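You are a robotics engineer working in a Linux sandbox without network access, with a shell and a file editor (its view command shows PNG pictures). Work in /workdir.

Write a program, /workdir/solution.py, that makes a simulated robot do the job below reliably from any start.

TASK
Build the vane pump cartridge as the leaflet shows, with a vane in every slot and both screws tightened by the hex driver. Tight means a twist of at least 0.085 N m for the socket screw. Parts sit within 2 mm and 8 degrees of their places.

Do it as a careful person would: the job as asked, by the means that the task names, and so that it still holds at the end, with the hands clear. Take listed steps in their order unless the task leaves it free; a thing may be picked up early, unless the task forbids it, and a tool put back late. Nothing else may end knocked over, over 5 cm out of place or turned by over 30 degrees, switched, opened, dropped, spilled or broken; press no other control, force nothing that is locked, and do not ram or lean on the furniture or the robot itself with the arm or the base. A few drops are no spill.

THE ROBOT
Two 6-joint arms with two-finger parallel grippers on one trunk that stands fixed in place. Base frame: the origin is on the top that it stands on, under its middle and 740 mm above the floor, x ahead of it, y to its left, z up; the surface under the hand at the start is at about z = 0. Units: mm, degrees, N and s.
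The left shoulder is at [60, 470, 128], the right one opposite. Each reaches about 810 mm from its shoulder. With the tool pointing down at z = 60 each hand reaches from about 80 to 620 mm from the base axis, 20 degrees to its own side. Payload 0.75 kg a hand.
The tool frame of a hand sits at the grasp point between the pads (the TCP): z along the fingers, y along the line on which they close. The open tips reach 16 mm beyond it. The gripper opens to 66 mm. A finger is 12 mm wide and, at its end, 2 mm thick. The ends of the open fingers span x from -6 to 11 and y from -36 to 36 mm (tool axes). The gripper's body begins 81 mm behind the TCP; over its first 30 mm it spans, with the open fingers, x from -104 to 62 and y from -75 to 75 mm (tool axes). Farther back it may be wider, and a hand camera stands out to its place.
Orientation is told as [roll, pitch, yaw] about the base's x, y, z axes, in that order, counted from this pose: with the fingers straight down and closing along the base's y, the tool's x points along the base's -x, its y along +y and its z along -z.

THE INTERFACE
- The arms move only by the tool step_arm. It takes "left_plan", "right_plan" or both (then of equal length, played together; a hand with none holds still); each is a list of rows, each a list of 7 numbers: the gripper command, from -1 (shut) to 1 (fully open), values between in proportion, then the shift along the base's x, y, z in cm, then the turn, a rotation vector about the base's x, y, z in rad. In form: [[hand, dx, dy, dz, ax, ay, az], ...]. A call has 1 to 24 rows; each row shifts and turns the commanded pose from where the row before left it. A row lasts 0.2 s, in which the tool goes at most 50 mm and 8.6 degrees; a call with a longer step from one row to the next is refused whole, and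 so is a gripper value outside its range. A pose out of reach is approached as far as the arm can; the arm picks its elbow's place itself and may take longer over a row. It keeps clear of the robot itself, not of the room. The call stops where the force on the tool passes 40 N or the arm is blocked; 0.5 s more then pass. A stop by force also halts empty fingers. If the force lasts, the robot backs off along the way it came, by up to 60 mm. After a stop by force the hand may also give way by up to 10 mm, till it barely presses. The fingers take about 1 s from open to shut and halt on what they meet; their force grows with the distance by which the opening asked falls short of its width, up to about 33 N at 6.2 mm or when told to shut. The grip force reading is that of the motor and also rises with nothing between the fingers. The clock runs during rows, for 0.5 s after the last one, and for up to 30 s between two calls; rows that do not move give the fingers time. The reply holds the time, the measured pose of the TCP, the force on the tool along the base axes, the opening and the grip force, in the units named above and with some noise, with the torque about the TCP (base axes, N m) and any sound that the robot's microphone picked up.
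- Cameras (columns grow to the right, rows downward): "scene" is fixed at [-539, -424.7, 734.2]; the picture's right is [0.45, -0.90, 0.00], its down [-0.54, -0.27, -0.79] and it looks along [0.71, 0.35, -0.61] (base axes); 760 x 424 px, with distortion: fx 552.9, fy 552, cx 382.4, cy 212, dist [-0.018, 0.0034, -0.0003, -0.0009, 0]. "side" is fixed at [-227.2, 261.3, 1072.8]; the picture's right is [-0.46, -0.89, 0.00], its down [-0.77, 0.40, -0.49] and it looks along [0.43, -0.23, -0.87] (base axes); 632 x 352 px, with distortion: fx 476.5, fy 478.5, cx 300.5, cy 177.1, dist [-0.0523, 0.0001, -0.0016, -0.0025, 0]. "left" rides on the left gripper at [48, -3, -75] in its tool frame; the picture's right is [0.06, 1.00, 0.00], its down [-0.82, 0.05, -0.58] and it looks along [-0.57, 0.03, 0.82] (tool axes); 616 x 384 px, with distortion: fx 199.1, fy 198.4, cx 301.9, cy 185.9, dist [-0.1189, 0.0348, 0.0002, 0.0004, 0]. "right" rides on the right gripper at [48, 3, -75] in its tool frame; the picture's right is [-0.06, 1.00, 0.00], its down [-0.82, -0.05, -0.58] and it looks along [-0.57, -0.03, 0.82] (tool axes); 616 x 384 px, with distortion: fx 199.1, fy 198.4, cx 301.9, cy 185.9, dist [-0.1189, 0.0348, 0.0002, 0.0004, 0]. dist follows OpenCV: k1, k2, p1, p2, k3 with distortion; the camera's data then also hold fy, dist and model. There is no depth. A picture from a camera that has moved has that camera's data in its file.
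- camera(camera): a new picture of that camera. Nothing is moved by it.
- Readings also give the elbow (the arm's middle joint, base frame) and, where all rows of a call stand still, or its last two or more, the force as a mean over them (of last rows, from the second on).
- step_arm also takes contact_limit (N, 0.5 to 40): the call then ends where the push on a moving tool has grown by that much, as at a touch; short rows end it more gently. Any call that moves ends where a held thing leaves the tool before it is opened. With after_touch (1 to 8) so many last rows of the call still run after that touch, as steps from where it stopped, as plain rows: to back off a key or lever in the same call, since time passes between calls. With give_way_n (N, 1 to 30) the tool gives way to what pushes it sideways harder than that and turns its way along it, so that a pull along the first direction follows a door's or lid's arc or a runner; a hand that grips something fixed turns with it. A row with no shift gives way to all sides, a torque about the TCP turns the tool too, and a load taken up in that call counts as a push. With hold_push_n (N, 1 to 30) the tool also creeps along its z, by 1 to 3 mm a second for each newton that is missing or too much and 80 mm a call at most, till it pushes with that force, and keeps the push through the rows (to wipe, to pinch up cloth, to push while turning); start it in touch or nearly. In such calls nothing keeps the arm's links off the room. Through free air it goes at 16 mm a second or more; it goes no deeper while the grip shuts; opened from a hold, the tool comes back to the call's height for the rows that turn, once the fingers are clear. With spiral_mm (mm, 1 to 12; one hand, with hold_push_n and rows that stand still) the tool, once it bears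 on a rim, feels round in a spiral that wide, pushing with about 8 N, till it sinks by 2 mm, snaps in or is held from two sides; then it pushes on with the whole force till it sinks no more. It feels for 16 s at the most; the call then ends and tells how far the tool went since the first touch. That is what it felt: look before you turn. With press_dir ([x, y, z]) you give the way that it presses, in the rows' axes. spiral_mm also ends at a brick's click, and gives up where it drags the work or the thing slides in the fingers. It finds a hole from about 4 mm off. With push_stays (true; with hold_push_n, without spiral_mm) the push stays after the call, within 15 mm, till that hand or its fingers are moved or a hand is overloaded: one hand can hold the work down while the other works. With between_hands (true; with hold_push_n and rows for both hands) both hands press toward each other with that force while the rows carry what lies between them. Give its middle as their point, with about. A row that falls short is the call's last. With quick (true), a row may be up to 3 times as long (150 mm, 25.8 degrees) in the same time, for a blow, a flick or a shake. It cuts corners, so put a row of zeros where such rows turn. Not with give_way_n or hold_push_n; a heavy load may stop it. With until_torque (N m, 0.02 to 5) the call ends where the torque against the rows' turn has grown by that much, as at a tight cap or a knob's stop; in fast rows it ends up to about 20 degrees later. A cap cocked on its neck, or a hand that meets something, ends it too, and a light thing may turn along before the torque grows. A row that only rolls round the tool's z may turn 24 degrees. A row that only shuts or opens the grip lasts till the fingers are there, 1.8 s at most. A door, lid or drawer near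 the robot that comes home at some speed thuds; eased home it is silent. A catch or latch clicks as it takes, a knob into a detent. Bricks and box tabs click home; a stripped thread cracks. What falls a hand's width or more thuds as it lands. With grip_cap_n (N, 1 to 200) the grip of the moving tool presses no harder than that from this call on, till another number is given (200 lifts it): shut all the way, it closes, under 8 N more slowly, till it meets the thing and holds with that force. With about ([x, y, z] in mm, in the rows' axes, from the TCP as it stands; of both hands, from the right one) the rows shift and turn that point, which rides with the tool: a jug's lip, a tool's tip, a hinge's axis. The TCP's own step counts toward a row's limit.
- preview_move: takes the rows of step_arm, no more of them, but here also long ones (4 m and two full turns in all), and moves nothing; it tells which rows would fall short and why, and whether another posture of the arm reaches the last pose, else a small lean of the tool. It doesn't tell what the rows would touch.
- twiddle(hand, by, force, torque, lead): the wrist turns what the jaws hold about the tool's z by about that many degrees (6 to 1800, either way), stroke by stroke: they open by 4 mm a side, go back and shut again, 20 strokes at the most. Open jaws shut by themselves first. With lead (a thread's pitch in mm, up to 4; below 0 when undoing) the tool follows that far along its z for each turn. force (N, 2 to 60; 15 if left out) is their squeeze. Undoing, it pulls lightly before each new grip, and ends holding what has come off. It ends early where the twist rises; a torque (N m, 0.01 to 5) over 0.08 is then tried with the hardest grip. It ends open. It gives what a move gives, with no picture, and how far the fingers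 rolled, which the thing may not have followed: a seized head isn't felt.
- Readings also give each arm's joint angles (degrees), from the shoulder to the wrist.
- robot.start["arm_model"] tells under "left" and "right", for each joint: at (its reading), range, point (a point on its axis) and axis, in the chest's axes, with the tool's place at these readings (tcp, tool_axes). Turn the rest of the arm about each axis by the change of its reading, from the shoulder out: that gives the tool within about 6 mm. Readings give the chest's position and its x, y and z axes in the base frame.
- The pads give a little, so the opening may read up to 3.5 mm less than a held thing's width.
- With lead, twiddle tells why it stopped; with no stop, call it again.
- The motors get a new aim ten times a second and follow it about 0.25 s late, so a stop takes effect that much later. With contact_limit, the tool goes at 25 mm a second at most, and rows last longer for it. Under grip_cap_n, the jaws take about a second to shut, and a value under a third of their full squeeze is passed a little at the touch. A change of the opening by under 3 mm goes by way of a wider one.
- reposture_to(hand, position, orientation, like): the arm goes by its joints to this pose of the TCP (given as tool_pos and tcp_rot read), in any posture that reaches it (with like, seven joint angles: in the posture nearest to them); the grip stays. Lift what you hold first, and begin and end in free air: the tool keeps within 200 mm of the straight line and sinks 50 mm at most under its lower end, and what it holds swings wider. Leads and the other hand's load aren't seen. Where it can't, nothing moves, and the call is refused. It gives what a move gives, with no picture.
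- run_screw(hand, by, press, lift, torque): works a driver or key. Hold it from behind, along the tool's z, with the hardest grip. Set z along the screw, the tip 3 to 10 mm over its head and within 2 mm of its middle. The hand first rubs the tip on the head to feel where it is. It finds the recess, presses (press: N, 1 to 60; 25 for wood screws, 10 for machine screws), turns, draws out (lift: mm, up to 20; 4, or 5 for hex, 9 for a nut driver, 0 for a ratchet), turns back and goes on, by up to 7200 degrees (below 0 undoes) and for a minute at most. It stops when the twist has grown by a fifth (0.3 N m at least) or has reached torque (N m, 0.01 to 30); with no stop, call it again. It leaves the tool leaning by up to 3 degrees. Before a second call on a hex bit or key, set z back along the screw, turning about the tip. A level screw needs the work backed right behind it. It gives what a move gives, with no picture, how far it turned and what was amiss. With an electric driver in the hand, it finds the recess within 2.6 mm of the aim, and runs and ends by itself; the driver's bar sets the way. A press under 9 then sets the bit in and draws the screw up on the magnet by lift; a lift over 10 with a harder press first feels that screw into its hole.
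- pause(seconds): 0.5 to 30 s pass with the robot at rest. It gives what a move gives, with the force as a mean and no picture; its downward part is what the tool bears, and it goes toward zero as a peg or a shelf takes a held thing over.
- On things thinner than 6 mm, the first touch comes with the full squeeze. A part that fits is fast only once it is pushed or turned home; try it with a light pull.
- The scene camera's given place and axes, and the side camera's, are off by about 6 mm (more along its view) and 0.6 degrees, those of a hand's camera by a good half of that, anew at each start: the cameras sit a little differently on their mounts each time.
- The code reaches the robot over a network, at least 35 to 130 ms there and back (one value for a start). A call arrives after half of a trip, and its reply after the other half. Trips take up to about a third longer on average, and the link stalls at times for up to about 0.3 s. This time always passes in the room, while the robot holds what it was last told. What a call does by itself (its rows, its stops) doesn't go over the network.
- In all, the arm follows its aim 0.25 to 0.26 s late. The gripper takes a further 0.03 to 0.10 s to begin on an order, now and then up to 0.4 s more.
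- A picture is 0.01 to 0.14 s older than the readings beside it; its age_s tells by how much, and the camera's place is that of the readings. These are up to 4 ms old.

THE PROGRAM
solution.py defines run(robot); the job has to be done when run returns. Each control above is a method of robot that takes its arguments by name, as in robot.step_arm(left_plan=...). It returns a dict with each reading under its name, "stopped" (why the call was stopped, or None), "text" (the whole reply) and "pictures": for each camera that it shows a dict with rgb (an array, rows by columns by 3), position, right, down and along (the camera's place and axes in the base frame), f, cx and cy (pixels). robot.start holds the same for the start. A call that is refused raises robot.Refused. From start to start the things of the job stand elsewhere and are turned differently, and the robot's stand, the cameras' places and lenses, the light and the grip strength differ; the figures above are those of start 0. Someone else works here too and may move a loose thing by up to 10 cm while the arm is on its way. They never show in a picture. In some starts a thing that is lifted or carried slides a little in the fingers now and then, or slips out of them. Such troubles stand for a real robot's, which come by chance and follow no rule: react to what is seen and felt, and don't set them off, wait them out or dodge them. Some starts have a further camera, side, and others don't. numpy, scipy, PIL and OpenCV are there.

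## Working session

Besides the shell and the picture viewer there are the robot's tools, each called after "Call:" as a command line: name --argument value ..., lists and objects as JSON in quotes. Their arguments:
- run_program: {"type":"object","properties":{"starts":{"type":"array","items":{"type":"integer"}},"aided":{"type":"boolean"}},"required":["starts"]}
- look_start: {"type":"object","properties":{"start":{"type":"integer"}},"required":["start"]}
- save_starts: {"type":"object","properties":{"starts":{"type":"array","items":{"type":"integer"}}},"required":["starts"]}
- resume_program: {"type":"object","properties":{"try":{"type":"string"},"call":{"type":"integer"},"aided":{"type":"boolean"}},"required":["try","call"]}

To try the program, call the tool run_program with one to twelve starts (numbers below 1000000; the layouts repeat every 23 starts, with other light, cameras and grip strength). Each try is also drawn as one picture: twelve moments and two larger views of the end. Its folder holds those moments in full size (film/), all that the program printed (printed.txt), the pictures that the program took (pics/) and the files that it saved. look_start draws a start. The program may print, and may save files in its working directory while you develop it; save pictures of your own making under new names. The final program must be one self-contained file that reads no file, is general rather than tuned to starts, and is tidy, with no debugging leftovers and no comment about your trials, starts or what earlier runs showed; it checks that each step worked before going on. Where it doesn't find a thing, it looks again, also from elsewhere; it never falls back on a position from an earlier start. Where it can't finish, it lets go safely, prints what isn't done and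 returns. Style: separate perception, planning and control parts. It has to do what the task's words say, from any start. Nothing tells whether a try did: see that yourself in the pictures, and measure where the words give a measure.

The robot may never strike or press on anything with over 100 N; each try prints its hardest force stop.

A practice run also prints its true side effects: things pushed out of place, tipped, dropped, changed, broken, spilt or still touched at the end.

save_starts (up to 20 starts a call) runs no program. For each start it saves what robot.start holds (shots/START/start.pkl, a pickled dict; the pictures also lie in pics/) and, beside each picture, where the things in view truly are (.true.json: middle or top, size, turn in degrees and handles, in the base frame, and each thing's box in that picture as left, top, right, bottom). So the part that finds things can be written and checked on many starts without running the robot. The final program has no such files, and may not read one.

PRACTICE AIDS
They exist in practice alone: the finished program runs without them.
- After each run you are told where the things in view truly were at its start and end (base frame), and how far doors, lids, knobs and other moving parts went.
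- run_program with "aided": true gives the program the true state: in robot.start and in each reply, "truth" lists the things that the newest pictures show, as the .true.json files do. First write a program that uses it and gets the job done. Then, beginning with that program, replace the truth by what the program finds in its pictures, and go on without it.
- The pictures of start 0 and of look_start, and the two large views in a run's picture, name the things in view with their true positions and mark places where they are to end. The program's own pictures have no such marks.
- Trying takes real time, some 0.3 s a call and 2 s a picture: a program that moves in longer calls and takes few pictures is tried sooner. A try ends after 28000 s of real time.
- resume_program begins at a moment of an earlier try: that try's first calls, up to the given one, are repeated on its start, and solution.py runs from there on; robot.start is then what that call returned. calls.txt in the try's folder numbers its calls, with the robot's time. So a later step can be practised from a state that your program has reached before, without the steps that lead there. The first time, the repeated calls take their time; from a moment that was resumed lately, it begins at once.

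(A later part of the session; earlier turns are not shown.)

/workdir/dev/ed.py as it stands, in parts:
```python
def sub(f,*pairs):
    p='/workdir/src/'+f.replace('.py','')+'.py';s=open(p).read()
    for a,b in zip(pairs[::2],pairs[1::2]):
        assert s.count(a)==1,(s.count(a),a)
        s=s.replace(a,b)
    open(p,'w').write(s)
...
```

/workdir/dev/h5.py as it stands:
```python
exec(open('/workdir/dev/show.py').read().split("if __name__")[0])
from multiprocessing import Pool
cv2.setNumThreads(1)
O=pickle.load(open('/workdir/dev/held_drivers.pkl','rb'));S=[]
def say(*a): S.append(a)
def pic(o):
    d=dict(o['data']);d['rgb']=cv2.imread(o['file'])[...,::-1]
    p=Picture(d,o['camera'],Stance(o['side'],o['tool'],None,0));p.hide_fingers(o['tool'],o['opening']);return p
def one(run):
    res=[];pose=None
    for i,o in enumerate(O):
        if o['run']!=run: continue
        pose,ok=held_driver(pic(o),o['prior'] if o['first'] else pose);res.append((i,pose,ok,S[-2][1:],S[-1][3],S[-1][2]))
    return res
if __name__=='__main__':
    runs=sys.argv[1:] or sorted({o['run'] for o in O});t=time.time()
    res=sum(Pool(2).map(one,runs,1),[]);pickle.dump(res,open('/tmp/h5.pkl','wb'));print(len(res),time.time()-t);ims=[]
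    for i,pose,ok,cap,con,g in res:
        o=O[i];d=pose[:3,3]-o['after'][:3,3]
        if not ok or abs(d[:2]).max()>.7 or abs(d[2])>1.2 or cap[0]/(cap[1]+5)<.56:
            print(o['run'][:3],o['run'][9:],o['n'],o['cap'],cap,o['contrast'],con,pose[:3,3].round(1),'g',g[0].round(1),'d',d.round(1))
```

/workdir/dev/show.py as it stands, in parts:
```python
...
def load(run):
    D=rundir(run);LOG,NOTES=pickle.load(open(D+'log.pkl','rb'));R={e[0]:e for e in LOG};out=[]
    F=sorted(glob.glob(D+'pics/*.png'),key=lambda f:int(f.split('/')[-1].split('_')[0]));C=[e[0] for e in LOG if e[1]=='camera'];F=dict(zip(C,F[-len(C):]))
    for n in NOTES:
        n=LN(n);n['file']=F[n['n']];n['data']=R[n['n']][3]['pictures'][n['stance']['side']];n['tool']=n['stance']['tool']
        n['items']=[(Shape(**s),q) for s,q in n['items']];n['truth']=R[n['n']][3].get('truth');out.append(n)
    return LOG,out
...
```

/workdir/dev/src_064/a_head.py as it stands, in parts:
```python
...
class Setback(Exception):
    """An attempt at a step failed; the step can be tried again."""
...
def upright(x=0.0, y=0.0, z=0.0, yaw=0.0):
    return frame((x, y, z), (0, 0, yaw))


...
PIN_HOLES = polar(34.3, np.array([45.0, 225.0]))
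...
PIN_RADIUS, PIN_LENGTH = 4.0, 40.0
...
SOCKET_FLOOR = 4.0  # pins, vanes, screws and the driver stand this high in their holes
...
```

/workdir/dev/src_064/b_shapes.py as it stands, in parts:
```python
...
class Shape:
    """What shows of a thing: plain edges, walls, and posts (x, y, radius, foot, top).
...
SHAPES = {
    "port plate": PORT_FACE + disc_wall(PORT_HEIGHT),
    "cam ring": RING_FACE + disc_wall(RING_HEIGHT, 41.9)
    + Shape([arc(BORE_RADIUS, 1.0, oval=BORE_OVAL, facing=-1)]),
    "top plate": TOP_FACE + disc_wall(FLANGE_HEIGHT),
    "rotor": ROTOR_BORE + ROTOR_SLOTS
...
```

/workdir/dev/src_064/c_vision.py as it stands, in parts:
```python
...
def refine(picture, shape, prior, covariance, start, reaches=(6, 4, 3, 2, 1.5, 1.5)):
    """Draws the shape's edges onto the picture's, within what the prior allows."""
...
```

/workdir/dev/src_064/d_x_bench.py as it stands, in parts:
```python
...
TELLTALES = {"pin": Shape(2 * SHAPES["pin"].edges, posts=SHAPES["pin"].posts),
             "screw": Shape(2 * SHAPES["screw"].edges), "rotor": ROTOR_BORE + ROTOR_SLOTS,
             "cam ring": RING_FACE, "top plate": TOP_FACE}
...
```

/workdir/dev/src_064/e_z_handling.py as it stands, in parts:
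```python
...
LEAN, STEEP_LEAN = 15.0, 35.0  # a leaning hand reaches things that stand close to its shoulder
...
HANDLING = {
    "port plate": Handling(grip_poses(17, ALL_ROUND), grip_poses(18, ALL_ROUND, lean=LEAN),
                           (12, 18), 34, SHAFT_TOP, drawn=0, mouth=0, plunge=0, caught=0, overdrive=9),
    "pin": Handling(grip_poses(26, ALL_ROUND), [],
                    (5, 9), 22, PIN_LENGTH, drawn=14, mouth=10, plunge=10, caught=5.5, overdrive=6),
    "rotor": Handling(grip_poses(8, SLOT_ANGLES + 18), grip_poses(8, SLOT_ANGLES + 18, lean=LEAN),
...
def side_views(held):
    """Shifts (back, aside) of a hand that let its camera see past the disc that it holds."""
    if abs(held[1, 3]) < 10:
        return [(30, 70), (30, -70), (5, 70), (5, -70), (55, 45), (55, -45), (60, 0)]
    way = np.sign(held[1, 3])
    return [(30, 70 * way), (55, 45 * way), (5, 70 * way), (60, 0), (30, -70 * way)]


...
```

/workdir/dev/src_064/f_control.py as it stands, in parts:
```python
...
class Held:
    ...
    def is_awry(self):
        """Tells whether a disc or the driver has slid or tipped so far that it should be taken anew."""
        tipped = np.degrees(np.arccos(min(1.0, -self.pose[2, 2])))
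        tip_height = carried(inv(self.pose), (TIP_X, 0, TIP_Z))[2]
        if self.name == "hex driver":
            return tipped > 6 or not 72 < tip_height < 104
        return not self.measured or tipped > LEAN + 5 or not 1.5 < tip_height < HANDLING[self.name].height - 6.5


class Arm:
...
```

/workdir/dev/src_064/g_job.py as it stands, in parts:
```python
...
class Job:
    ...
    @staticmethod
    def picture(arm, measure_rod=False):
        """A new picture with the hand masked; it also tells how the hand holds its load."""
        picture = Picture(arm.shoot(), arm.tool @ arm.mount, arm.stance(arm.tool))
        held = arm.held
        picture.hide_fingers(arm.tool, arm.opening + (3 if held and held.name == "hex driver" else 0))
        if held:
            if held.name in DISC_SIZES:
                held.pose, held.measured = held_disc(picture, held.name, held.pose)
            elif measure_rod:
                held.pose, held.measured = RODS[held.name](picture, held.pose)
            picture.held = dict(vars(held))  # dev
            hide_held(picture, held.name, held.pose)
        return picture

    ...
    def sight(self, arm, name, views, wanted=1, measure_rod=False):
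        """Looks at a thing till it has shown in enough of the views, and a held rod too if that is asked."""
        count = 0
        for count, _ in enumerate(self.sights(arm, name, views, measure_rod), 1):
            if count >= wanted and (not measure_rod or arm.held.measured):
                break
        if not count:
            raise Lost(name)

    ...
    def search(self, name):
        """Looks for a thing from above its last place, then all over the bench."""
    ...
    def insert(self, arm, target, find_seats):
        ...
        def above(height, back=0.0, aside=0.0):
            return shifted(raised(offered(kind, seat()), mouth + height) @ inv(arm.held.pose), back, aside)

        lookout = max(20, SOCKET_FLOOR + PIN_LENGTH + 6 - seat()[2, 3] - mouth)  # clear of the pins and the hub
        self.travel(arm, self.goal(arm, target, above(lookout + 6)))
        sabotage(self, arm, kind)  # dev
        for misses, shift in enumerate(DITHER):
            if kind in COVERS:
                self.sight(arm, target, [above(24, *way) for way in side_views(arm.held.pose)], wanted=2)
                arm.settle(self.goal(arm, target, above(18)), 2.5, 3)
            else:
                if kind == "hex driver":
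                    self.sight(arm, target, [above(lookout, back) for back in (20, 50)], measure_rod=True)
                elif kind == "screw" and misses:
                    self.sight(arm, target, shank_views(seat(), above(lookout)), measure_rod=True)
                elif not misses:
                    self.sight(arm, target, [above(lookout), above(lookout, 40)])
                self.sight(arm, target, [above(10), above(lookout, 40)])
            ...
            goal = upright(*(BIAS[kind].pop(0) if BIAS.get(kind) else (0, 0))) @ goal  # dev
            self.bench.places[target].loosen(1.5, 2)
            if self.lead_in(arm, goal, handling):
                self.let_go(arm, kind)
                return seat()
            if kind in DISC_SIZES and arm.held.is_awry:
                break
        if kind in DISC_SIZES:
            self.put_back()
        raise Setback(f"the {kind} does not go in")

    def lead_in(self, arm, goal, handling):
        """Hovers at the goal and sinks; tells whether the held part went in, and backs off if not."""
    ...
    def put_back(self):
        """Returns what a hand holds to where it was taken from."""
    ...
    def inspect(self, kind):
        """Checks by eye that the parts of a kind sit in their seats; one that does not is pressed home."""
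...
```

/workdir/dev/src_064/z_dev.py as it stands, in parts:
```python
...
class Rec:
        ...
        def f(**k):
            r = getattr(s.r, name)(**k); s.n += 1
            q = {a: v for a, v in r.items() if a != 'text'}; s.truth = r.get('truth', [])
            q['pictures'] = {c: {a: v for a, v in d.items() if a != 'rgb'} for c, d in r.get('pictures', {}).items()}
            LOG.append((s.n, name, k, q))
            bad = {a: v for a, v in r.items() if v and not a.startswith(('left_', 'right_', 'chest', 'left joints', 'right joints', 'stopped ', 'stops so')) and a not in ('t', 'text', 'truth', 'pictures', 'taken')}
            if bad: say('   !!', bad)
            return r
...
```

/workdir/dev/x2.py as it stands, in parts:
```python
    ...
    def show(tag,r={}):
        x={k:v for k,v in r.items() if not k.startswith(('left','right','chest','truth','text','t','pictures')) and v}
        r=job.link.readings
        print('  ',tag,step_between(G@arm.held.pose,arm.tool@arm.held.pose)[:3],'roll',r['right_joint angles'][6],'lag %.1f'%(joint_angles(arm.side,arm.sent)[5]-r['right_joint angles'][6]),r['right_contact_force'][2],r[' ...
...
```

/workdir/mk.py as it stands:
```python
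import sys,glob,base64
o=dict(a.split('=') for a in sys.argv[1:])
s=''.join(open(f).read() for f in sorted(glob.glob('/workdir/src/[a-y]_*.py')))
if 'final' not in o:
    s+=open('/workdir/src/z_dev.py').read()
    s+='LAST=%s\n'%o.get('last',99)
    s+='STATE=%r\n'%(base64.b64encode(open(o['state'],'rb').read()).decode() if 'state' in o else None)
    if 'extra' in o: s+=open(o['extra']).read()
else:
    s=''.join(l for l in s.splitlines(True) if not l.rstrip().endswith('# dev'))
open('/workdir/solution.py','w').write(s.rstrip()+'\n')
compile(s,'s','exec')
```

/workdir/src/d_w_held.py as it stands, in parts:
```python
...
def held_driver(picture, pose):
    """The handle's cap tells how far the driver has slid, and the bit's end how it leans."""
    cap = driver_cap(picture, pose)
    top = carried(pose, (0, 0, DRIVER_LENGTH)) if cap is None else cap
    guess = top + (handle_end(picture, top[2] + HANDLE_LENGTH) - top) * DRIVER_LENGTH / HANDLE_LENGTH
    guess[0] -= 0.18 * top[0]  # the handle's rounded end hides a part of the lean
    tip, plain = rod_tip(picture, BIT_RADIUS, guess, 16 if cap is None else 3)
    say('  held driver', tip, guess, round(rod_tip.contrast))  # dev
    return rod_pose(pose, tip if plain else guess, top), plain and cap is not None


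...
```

```bash
cd /workdir && cat > dev/h7.py <<'E'
exec(open('/workdir/dev/h5.py').read().split("if __name__=='__main__':\n    runs")[0])
res=pickle.load(open('/tmp/h5.pkl','rb'))
lean=lambda p:np.degrees(np.arccos(-p[2,2]))
print('first',np.sort([lean(r[1]) for r in res if O[r[0]]['first']])[-10:])
M={}
for r in res: M.setdefault(O[r[0]]['run'],[]).append(round(lean(r[1]),1))
for k,v in M.items():
    if max(v)>4: print(k,' '.join(map(str,v)))
E
python3 dev/h7.py; cat > dev/h8.py <<'E'
exec(open('/workdir/dev/show.py').read().split("if __name__")[0])
import re,os
VERB=0;out=[]
for D in sorted(sum((glob.glob(f'/workdir/runs/{r}_start*/') for r in ('042','043','044','045','064')),[])):
    run=D.split('/')[-2];m=re.search(r'(\d+) == step 7 ',open(D+'said.txt').read())
    if not m: continue
    LOG,N=load(run);n=[n for n in N if n['n']==int(m[1])][0];p=n['pic'];plate=n['items'][0][1]
    cov=np.diag([0.8,0.8,1.0,0.5,0.5,0.5])**2
    for h in PIN_HOLES:
        pose=plate@upright(*h,SOCKET_FLOOR);f=refine(p,TELLTALES['pin'],pose,cov,pose,(4,3,2,1.5))
        g=refine(p,Shape(2*SHAPES['pin'].edges,posts=[(0,0,PIN_RADIUS,30,PIN_LENGTH-1)]),pose,cov,pose,(4,3,2,1.5));out.append((round(f.share,2),round(g.share,2),g.shown,run))
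print(sorted(out)[:12]);print(sorted(out,key=lambda o:o[1])[:12])
E
python3 dev/h8.py
```

```text
first [1.17 1.17 1.17 1.21 1.3  1.31 1.31 1.43 1.46 1.66]
044_start103 1.0 4.1 1.1 2.4 1.9 2.3 2.2 1.4 3.5 1.0 3.3 1.5 2.9 2.1 1.5 0.9 0.9 0.2 0.8 1.1 1.0 0.4 1.1 1.2 1.2
044_start105 0.9 0.9 0.4 0.8 1.6 0.8 1.2 1.1 2.7 4.3 0.6 2.0 2.6 1.5 1.6 0.9 2.5 1.0 1.0 2.4 1.8 0.8 2.0 1.3 1.1 2.7
044_start106 1.5 1.4 2.2 2.6 3.0 2.3 2.8 2.3 2.2 4.4 1.9 2.6 2.7 2.2 3.4 3.0 3.4 1.9 6.4 6.8 6.8 6.2 6.8 1.7 1.1 1.2 2.5 3.0 1.5 0.9 0.8 1.0 1.9 2.8
044_start107 0.6 0.5 0.6 4.1 3.2 3.1 3.5 2.9 0.3 1.2 3.0 0.9 3.0 1.7 2.6 1.5 2.3 1.9 2.1 1.9 1.5 2.5 1.9 2.0 2.9 2.0
044_start109 0.7 0.8 4.3 2.4 2.6 1.8 2.3 1.8 1.1 0.5 2.1 1.4 1.5 2.0 1.5 1.0 2.2 1.2 1.6 1.1 1.8 1.3 1.3 1.2 1.7 1.6 1.6
045_start116 0.7 0.7 1.4 1.1 1.4 1.1 0.4 1.3 1.0 1.1 1.1 0.4 0.2 0.6 1.5 1.2 1.4 2.8 4.5 4.4
045_start124 1.2 1.1 2.1 2.3 1.7 2.6 1.8 2.4 2.7 5.8 5.6 5.6 5.6 5.7 5.5 5.6 9.1 8.7 9.1 8.9 8.5 8.9 8.3 8.3 8.1 6.7 6.9 6.7 4.8 1.1 1.9 3.3 0.7 2.4 0.4 2.3 1.0 1.1 1.9 1.2 3.2 0.5 3.4 1.4 1.2 1.6 1.1 0.7 0.8
045_start125 0.2 0.3 1.8 1.7 1.3 1.4 1.5 1.7 1.0 2.7 1.6 3.2 2.3 3.5 3.5 5.8 4.2 2.3 0.1 0.5 0.4 1.5 0.6 0.4 0.5 0.5 1.6 2.2 0.6 1.9 0.5 1.2 2.1
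064_start112 0.7 0.7 0.9 1.0 1.0 0.5 1.1 1.4 1.3 1.8 0.4 2.5 1.1 1.5 2.9 2.4 1.4 2.1 2.4 5.0 1.7 1.6 0.3 2.1 4.2 5.5 6.6
064_start127 1.4 3.2 0.8 3.0 2.0 2.5 1.7 2.9 1.3 3.4 5.1 1.5 1.8 3.8 2.4 1.4 1.4 1.2 1.2 1.2 1.3 1.1 0.5 1.1 2.0
064_start131 1.2 1.2 3.4 2.8 2.0 0.4 1.0 2.5 2.4 1.0 2.2 3.1 3.3 5.0 5.2 5.3 5.3 8.7 8.5 8.5 8.6 8.5 8.6 8.6 8.5 11.0 10.9 10.9 11.3 11.3 11.3 12.6 11.6
[(0.31, 0.38, 24, '044_start113'), (0.33, 0.33, 22, '044_start111'), (0.33, 0.34, 24, '064_start89'), (0.34, 0.52, 24, '064_start107'), (0.35, 0.48, 22, '064_start107'), (0.36, 0.55, 24, '043_start102'), (0.39, 0.41, 22, '064_start128'), (0.39, 0.41, 22, '064_start132'), (0.39, 0.45, 24, '043_start85'), (0.39, 0.48, 22, '044_start108'), (0.4, 0.34, 24, '045_start123'), (0.4, 0.4, 20, '064_start130')]
[(0.46, 0.31, 24, '043_start93'), (0.33, 0.33, 22, '044_start111'), (0.45, 0.33, 22, '064_start131'), (0.43, 0.34, 24, '042_start87'), (0.4, 0.34, 24, '045_start123'), (0.33, 0.34, 24, '064_start89'), (0.31, 0.38, 24, '044_start113'), (0.43, 0.38, 24, '045_start126'), (0.58, 0.4, 20, '044_start109'), (0.4, 0.4, 20, '064_start130'), (0.43, 0.41, 24, '042_start86'), (0.41, 0.41, 24, '044_start109')]
```

```bash
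cd /workdir && cat > /tmp/e.py <<'E'
exec(open('dev/ed.py').read())
sub('d_w_held','16 if cap is None else 3)','16 if cap is None else 3.5)')
sub('f_control','''        if self.name == "hex driver":
            return tipped > 6 or not 72 < tip_height < 104
        return not self.measured or tipped > LEAN + 5 or not 1.5 < tip_height < HANDLING[self.name].height - 6.5
''','''        if self.name == "hex driver":
            return tipped > 4.5 or not 72 < tip_height < 104
        return (not self.measured or tipped > 5 + LEAN * (self.name != "cam ring")
                or not 1.5 < tip_height < HANDLING[self.name].height - 6.5)
''')
s=open('src/g_job.py').read().replace('measure_rod','measure_held').replace('and a held rod too if that is asked','and what is held too if that is asked');open('src/g_job.py','w').write(s)
sub('g_job','''                self.sight(arm, target, [above(24, *way) for way in side_views(arm.held.pose)], wanted=2)
''','''                views = [above(24, *way) for way in side_views(arm.held.pose)]
                self.sight(arm, target, views, wanted=2, measure_held=True)
                if kind == "cam ring" and not arm.held.measured:
                    break
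''','''            self.put_back()
        raise Setback(f"the {kind} does not go in")''','''            self.put_back()
        if kind == "cam ring":
            self.inspect("pin")  # a ring that has jammed can draw a pin out
        raise Setback(f"the {kind} does not go in")''')
E
python3 /tmp/e.py; python3 dev/lint.py; sed -n 128,150p src/e_z_handling.py; cat dev/ev.sh; ls dev/*.py | tr '\n' ' '; grep -l BIAS dev/*.py | head -3 | xargs head -20
```

```text
unused globals []
2295 lines
    """The tool pose moved level: back, away from its camera, and aside, along its y."""
    return upright(*polar(back, bearing(tool[:, 1]) - 90) + polar(aside, bearing(tool[:, 1]))) @ tool


def inspection_views(bench, tool):
    """Tool poses, in the port plate's frame, that show the whole cartridge between the fingers."""
    yaw = bearing((inv(bench.pose("port plate")) @ tool)[:, 1]) - 90
    above = grip_poses(RING_TOP + HUB_TOP + 18, [yaw])[0]
    return [shifted(above, back, aside) for back, aside in ((10, 0), (20, 30), (20, -30))]


def side_views(held):
    """Shifts (back, aside) of a hand that let its camera see past the disc that it holds."""
    if abs(held[1, 3]) < 10:
        return [(30, 70), (30, -70), (5, 70), (5, -70), (55, 45), (55, -45), (60, 0)]
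    way = np.sign(held[1, 3])
    return [(30, 70 * way), (55, 45 * way), (5, 70 * way), (60, 0), (30, -70 * way)]


def shank_views(seat, tool):
    """Tool poses beside a screw's seat in which the held screw shows against the bare bench."""
    return [shifted(upright(*polar(ROD_ASIDE, bearing(seat[:, 3]) + turn)) @ tool, -12, 0) for turn in (0, 35, -35)]

for d in $(ls -d runs/$1_start* | sort -V); do echo -n "## ${d##*start}: "; grep -E "== step|!!|SETBACK|LOST|DROPPED|MISSED|Error" $d/said.txt | grep -v "!! {'stops so" | awk '/== step/{s=$0;next}{if(s)print s;s="";print}' | sed -E -e "s/\{'stopped': 'stopped in//; s/; the commanded.*//; s/ +/ /g; s/[0-9]+ == step ([0-9]+) (fit )?([a-z ]*).*/[\1 \3]/; s/\{'(left|right) hand out of reach.*/OOR/; s/row [0-9]+ \((l|r).*passed its limit at ([0-9]+).*/F\1\2/; s/row.*held thing left.*/left/; s/, array.*//; s/!! //" | grep -v "was stopped" | cut -c1-${2:-60} | tr -d '\n' ; echo; done
dev/a1.py dev/acc.py dev/base0.py dev/c0.py dev/c1.py dev/c2.py dev/c3.py dev/c4.py dev/d1.py dev/drv.py dev/e1.py dev/e2.py dev/e3.py dev/e4.py dev/e5.py dev/e6.py dev/ed.py dev/end.py dev/end2.py dev/end3.py dev/f9.py dev/geo.py dev/h1.py dev/h10.py dev/h11.py dev/h11v.py dev/h12.py dev/h12v.py dev/h13.py dev/h14.py dev/h15.py dev/h16.py dev/h17.py dev/h18.py dev/h2.py dev/h3.py dev/h4.py dev/h5.py dev/h6.py dev/h7.py dev/h8.py dev/h9.py dev/hv.py dev/j1.py dev/j2.py dev/j3.py dev/j4.py dev/kin.py dev/lay.py dev/lint.py dev/m1.py dev/m2.py dev/m3.py dev/m4.py dev/m5.py dev/m6.py dev/m7.py dev/m8.py dev/m9.py dev/meas.py dev/meas2.py dev/meas3.py dev/meas4.py dev/multi.py dev/mv.py dev/n1.py dev/n2.py dev/n3.py dev/n4.py dev/off.py dev/p1.py dev/plot.py dev/pv.py dev/r0.py dev/r1.py dev/r2.py dev/r3.py dev/show.py dev/sl.py dev/t1.py dev/t2.py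 dev/t3.py dev/t4.py dev/t5.py dev/tools.py dev/v1.py dev/v2.py dev/v3.py dev/v4.py dev/v5.py dev/v6.py dev/v7.py dev/x1.py dev/x10.py dev/x11.py dev/x12.py dev/x2.py dev/x20.py dev/x21.py dev/x3.py dev/x4.py dev/x5.py dev/x6.py dev/x60.py dev/x61.py dev/x62.py dev/x63.py dev/x7.py dev/x8.py dev/x_drag.py dev/x_drag2.py dev/x_pinch.py dev/x_turn.py dev/x_wipe.py dev/z1.py def BEFORE(job): BIAS['screw']=[(3,0),(0,3),(-3,0)]
```

```bash
cd /workdir && echo "def BEFORE(job): BIAS['cam ring']=[(2.2,1.5),(-2,2)]" > dev/x70.py && python3 mk.py last=7 extra=dev/x70.py && python3 -c "import ast;ast.parse(open('solution.py').read())" && tail -3 solution.py
```

```text
LAST=7
STATE=None
def BEFORE(job): BIAS['cam ring']=[(2.2,1.5),(-2,2)]
```

Call:
run_program --starts '[131,85,108,127]' --aided true

```text
start 131: the program ran to its end; ended at 377 s after 213 calls; force stops 0; side effects: none; picture: runs/065_start131/film.png
truly, at the start (base frame, mm): port plate middle [128.0, 36.0, 16.0], turned -112.0 degrees; cam ring middle [3.0, 134.0, 10.0], turned 113.0 degrees; slotted rotor middle [-89.0, 301.0, 10.0], turned -72.0 degrees; top plate middle [8.0, 315.0, 12.0], turned 177.0 degrees; vane middle [6.0, -99.0, 14.0], turned -3.0 degrees; vane middle [5.0, -133.0, 14.0], turned -3.0 degrees; vane middle [3.0, -167.0, 14.0], turned -3.0 degrees; vane middle [1.0, -201.0, 14.0], turned -3.0 degrees; vane middle [0.0, -235.0, 14.0], turned -3.0 degrees; vane middle [48.0, -101.0, 14.0], turned -3.0 degrees; vane middle [47.0, -135.0, 14.0], turned -3.0 degrees; vane middle [45.0, -169.0, 14.0], turned -3.0 degrees; vane middle [43.0, -203.0, 14.0], turned -3.0 degrees; vane middle [42.0, -237.0, 14.0], turned -3.0 degrees; locating pin middle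 [135.0, -103.0, 24.0], turned -57.0 degrees; locating pin middle [156.0, -134.0, 24.0], turned -57.0 degrees
truly, at the end (base frame, mm): port plate middle [155.0, 22.0, 16.0], turned -131.0 degrees; cam ring middle [155.0, 23.0, 24.0], turned 49.0 degrees; slotted rotor middle [155.0, 23.0, 24.0], turned -130.0 degrees; top plate middle [8.0, 315.0, 12.0], turned 177.0 degrees; vane middle [6.0, -99.0, 14.0], turned -3.0 degrees; vane middle [5.0, -133.0, 14.0], turned -3.0 degrees; vane middle [3.0, -167.0, 14.0], turned -3.0 degrees; vane middle [1.0, -201.0, 14.0], turned -3.0 degrees; vane middle [0.0, -235.0, 14.0], turned -3.0 degrees; vane middle [48.0, -101.0, 14.0], turned -3.0 degrees; vane middle [47.0, -135.0, 14.0], turned -3.0 degrees; vane middle [45.0, -169.0, 14.0], turned -3.0 degrees; vane middle [43.0, -203.0, 14.0], turned -3.0 degrees; vane middle [42.0, -237.0, 14.0], turned -3.0 degrees; locating pin middle [153.0, 56.0, 24.0], turned -49.0 degrees; locating pin middle [158.0, -11.0, 24.0], turned 49.0 degrees
done 213 376.9
real 404 cpu 57

start 85: the program ran to its end; ended at 290 s after 167 calls; force stops 0; side effects: none; picture: runs/065_start85/film.png
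truly, at the start (base frame, mm): port plate middle [128.0, 36.0, 16.0], turned -112.0 degrees; cam ring middle [3.0, 134.0, 10.0], turned 113.0 degrees; slotted rotor middle [-89.0, 301.0, 10.0], turned -72.0 degrees; top plate middle [8.0, 315.0, 12.0], turned 177.0 degrees; vane middle [6.0, -99.0, 14.0], turned -3.0 degrees; vane middle [5.0, -133.0, 14.0], turned -3.0 degrees; vane middle [3.0, -167.0, 14.0], turned -3.0 degrees; vane middle [1.0, -201.0, 14.0], turned -3.0 degrees; vane middle [0.0, -235.0, 14.0], turned -3.0 degrees; vane middle [48.0, -101.0, 14.0], turned -3.0 degrees; vane middle [47.0, -135.0, 14.0], turned -3.0 degrees; vane middle [45.0, -169.0, 14.0], turned -3.0 degrees; vane middle [43.0, -203.0, 14.0], turned -3.0 degrees; vane middle [42.0, -237.0, 14.0], turned -3.0 degrees; locating pin middle [135.0, -103.0, 24.0], turned -57.0 degrees; locating pin middle [156.0, -134.0, 24.0], turned -57.0 degrees
truly, at the end (base frame, mm): port plate middle [150.0, 20.0, 16.0], turned -130.0 degrees; cam ring middle [150.0, 21.0, 24.0], turned 50.0 degrees; slotted rotor middle [149.0, 21.0, 24.0], turned -94.0 degrees; top plate middle [8.0, 315.0, 12.0], turned 177.0 degrees; vane middle [6.0, -99.0, 14.0], turned -3.0 degrees; vane middle [5.0, -133.0, 14.0], turned -3.0 degrees; vane middle [3.0, -167.0, 14.0], turned -3.0 degrees; vane middle [1.0, -201.0, 14.0], turned -3.0 degrees; vane middle [0.0, -235.0, 14.0], turned -3.0 degrees; vane middle [48.0, -101.0, 14.0], turned -3.0 degrees; vane middle [47.0, -135.0, 14.0], turned -3.0 degrees; vane middle [45.0, -169.0, 14.0], turned -3.0 degrees; vane middle [43.0, -203.0, 14.0], turned -3.0 degrees; vane middle [42.0, -237.0, 14.0], turned -3.0 degrees; locating pin middle [146.0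, 54.0, 24.0], turned -51.0 degrees; locating pin middle [153.0, -14.0, 24.0], turned 71.0 degrees
done 167 289.7
real 336 cpu 56

start 108: the program ran to its end; ended at 370 s after 210 calls; force stops 0; side effects: none; picture: runs/065_start108/film.png
truly, at the start (base frame, mm): port plate middle [128.0, 36.0, 16.0], turned -112.0 degrees; cam ring middle [3.0, 134.0, 10.0], turned 113.0 degrees; slotted rotor middle [-89.0, 301.0, 10.0], turned -72.0 degrees; top plate middle [8.0, 315.0, 12.0], turned 177.0 degrees; vane middle [6.0, -99.0, 14.0], turned -3.0 degrees; vane middle [5.0, -133.0, 14.0], turned -3.0 degrees; vane middle [3.0, -167.0, 14.0], turned -3.0 degrees; vane middle [1.0, -201.0, 14.0], turned -3.0 degrees; vane middle [0.0, -235.0, 14.0], turned -3.0 degrees; vane middle [48.0, -101.0, 14.0], turned -3.0 degrees; vane middle [47.0, -135.0, 14.0], turned -3.0 degrees; vane middle [45.0, -169.0, 14.0], turned -3.0 degrees; vane middle [43.0, -203.0, 14.0], turned -3.0 degrees; vane middle [42.0, -237.0, 14.0], turned -3.0 degrees; locating pin middle [135.0, -103.0, 24.0], turned -57.0 degrees; locating pin middle [156.0, -134.0, 24.0], turned -57.0 degrees
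truly, at the end (base frame, mm): port plate middle [153.0, 22.0, 16.0], turned -130.0 degrees; cam ring middle [154.0, 22.0, 24.0], turned 50.0 degrees; slotted rotor middle [153.0, 22.0, 24.0], turned -95.0 degrees; top plate middle [8.0, 315.0, 12.0], turned 177.0 degrees; vane middle [6.0, -99.0, 14.0], turned -3.0 degrees; vane middle [5.0, -133.0, 14.0], turned -3.0 degrees; vane middle [3.0, -167.0, 14.0], turned -3.0 degrees; vane middle [1.0, -201.0, 14.0], turned -3.0 degrees; vane middle [0.0, -235.0, 14.0], turned -3.0 degrees; vane middle [48.0, -101.0, 14.0], turned -3.0 degrees; vane middle [47.0, -135.0, 14.0], turned -3.0 degrees; vane middle [45.0, -169.0, 14.0], turned -3.0 degrees; vane middle [43.0, -203.0, 14.0], turned -3.0 degrees; vane middle [42.0, -237.0, 14.0], turned -3.0 degrees; locating pin middle [151.0, 55.0, 24.0], turned -50.0 degrees; locating pin middle [157.0, -12.0, 24.0], turned 49.0 degrees
done 210 369.7
real 408 cpu 61

start 127: the program ran to its end; ended at 377 s after 225 calls; force stops 0; side effects: none; picture: runs/065_start127/film.png
truly, at the start (base frame, mm): port plate middle [15.0, 136.0, 16.0], turned 75.0 degrees; cam ring middle [215.0, -227.0, 10.0], turned -101.0 degrees; slotted rotor middle [151.0, 66.0, 10.0], turned 110.0 degrees; top plate middle [144.0, -39.0, 12.0], turned -10.0 degrees; vane middle [279.0, 137.0, 14.0], turned 171.0 degrees; vane middle [284.0, 171.0, 14.0], turned 171.0 degrees; vane middle [290.0, 204.0, 14.0], turned 171.0 degrees; vane middle [295.0, 238.0, 14.0], turned 171.0 degrees; vane middle [300.0, 271.0, 14.0], turned 171.0 degrees; vane middle [238.0, 144.0, 14.0], turned 171.0 degrees; vane middle [243.0, 177.0, 14.0], turned 171.0 degrees; vane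 middle [248.0, 211.0, 14.0], turned 171.0 degrees; vane middle [253.0, 244.0, 14.0], turned 171.0 degrees; vane middle [259.0, 278.0, 14.0], turned 171.0 degrees; locating pin middle [143.0, 148.0, 24.0], turned 92.0 degrees; locating pin middle [142.0, 186.0, 24.0], turned 92.0 degrees
truly, at the end (base frame, mm): port plate middle [223.0, 29.0, 16.0], turned 87.0 degrees; cam ring middle [224.0, 29.0, 24.0], turned -93.0 degrees; slotted rotor middle [223.0, 29.0, 24.0], turned 88.0 degrees; top plate middle [144.0, -39.0, 12.0], turned -10.0 degrees; vane middle [279.0, 137.0, 14.0], turned 171.0 degrees; vane middle [284.0, 171.0, 14.0], turned 171.0 degrees; vane middle [290.0, 204.0, 14.0], turned 171.0 degrees; vane middle [295.0, 238.0, 14.0], turned 171.0 degrees; vane middle [300.0, 271.0, 14.0], turned 171.0 degrees; vane middle [238.0, 144.0, 14.0], turned 171.0 degrees; vane middle [243.0, 177.0, 14.0], turned 171.0 degrees; vane middle [248.0, 211.0, 14.0], turned 171.0 degrees; vane middle [253.0, 244.0, 14.0], turned 171.0 degrees; vane middle [259.0, 278.0, 14.0], turned 171.0 degrees; locating pin middle [201.0, 54.0, 24.0], turned -72.0 degrees; locating pin middle [247.0, 4.0, 24.0], turned 127.0 degrees
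done 225 376.6
real 414 cpu 61
```

```bash
cd /workdir && bash dev/ev.sh 065; for s in 131 127; do awk '/step 6/{p=1}p' runs/065_start$s/said.txt | grep -E "held|lowered|MISS|TAKE" | sed -E 's/ +/ /g' | cut -c1-80; done; python3 mk.py && cp -r src dev/src_066 && tail -2 solution.py
```

```text
## 85: 
## 108:  [6 cam ring ] 174 MISSED cam ring True 188 MISSED cam ring True
## 127:  [6 cam ring ] 181 MISSED cam ring True 196 MISSED cam ring True
## 131:  [6 cam ring ] 189 MISSED cam ring True
 161 TAKE cam ring left 2 11
 177 held cam ring 141 165 [-3.75 0.03 0.02 0.5 0.48 6.28]
 179 held cam ring 143 164 [-0. 0.01 0.03 0.01 0.02 0.12]
 181 held cam ring 133 164 [ 0. 0.03 0.04 0.01 -0.06 -0.1 ]
 189 lowered 17.2 3.7 11.7 [-1.1, 2.2, 10.1]
 189 MISSED cam ring True
 190 held cam ring 145 165 [ 0.31 0.05 -0.54 -0.7 1.46 -0.02]
 193 held cam ring 157 168 [-0.07 0.01 0.45 0.37 0.1 0.08]
 195 held cam ring 136 167 [ 0.12 -0.07 0.06 0.09 0.2 0.07]
 207 lowered 16.9 16.6 17.2 [0.3, -1.7, 3.1]
 208 held cam ring 151 168 [-0.04 -0.01 -0. 0.01 0.04 -0.04]
 160 TAKE cam ring right 2 3
 174 held cam ring 109 158 [-3.52 0.12 -0.98 -0.05 -0.21 5.7 ]
 176 held cam ring 110 155 [-0.22 0.15 0.08 -0.23 -0.5 0.49]
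 181 lowered 18.2 6.2 13.8 [4.3, 13.0, 12.0]
 181 MISSED cam ring True
 182 held cam ring 131 162 [ 0.96 -0.44 -0.19 0.53 2.83 -0.48]
 186 held cam ring 114 160 [-0.55 0.36 0.07 -0.39 -0.9 0.22]
 196 lowered 18.0 5.9 13.7 [1.3, 3.8, 10.2]
 196 MISSED cam ring True
 197 held cam ring 135 162 [ 0.54 -0.37 -0.03 0.49 1.23 0.04]
 200 held cam ring 111 161 [-0.44 0.3 0.03 -0.33 -0.92 -0.28]
 217 lowered 19.0 18.5 18.2 [-0.7, 0.7, -0.2]
 218 held cam ring 140 162 [ 0.43 -0.32 -0.02 0.32 0.93 0.14]
LAST=99
STATE=None
```

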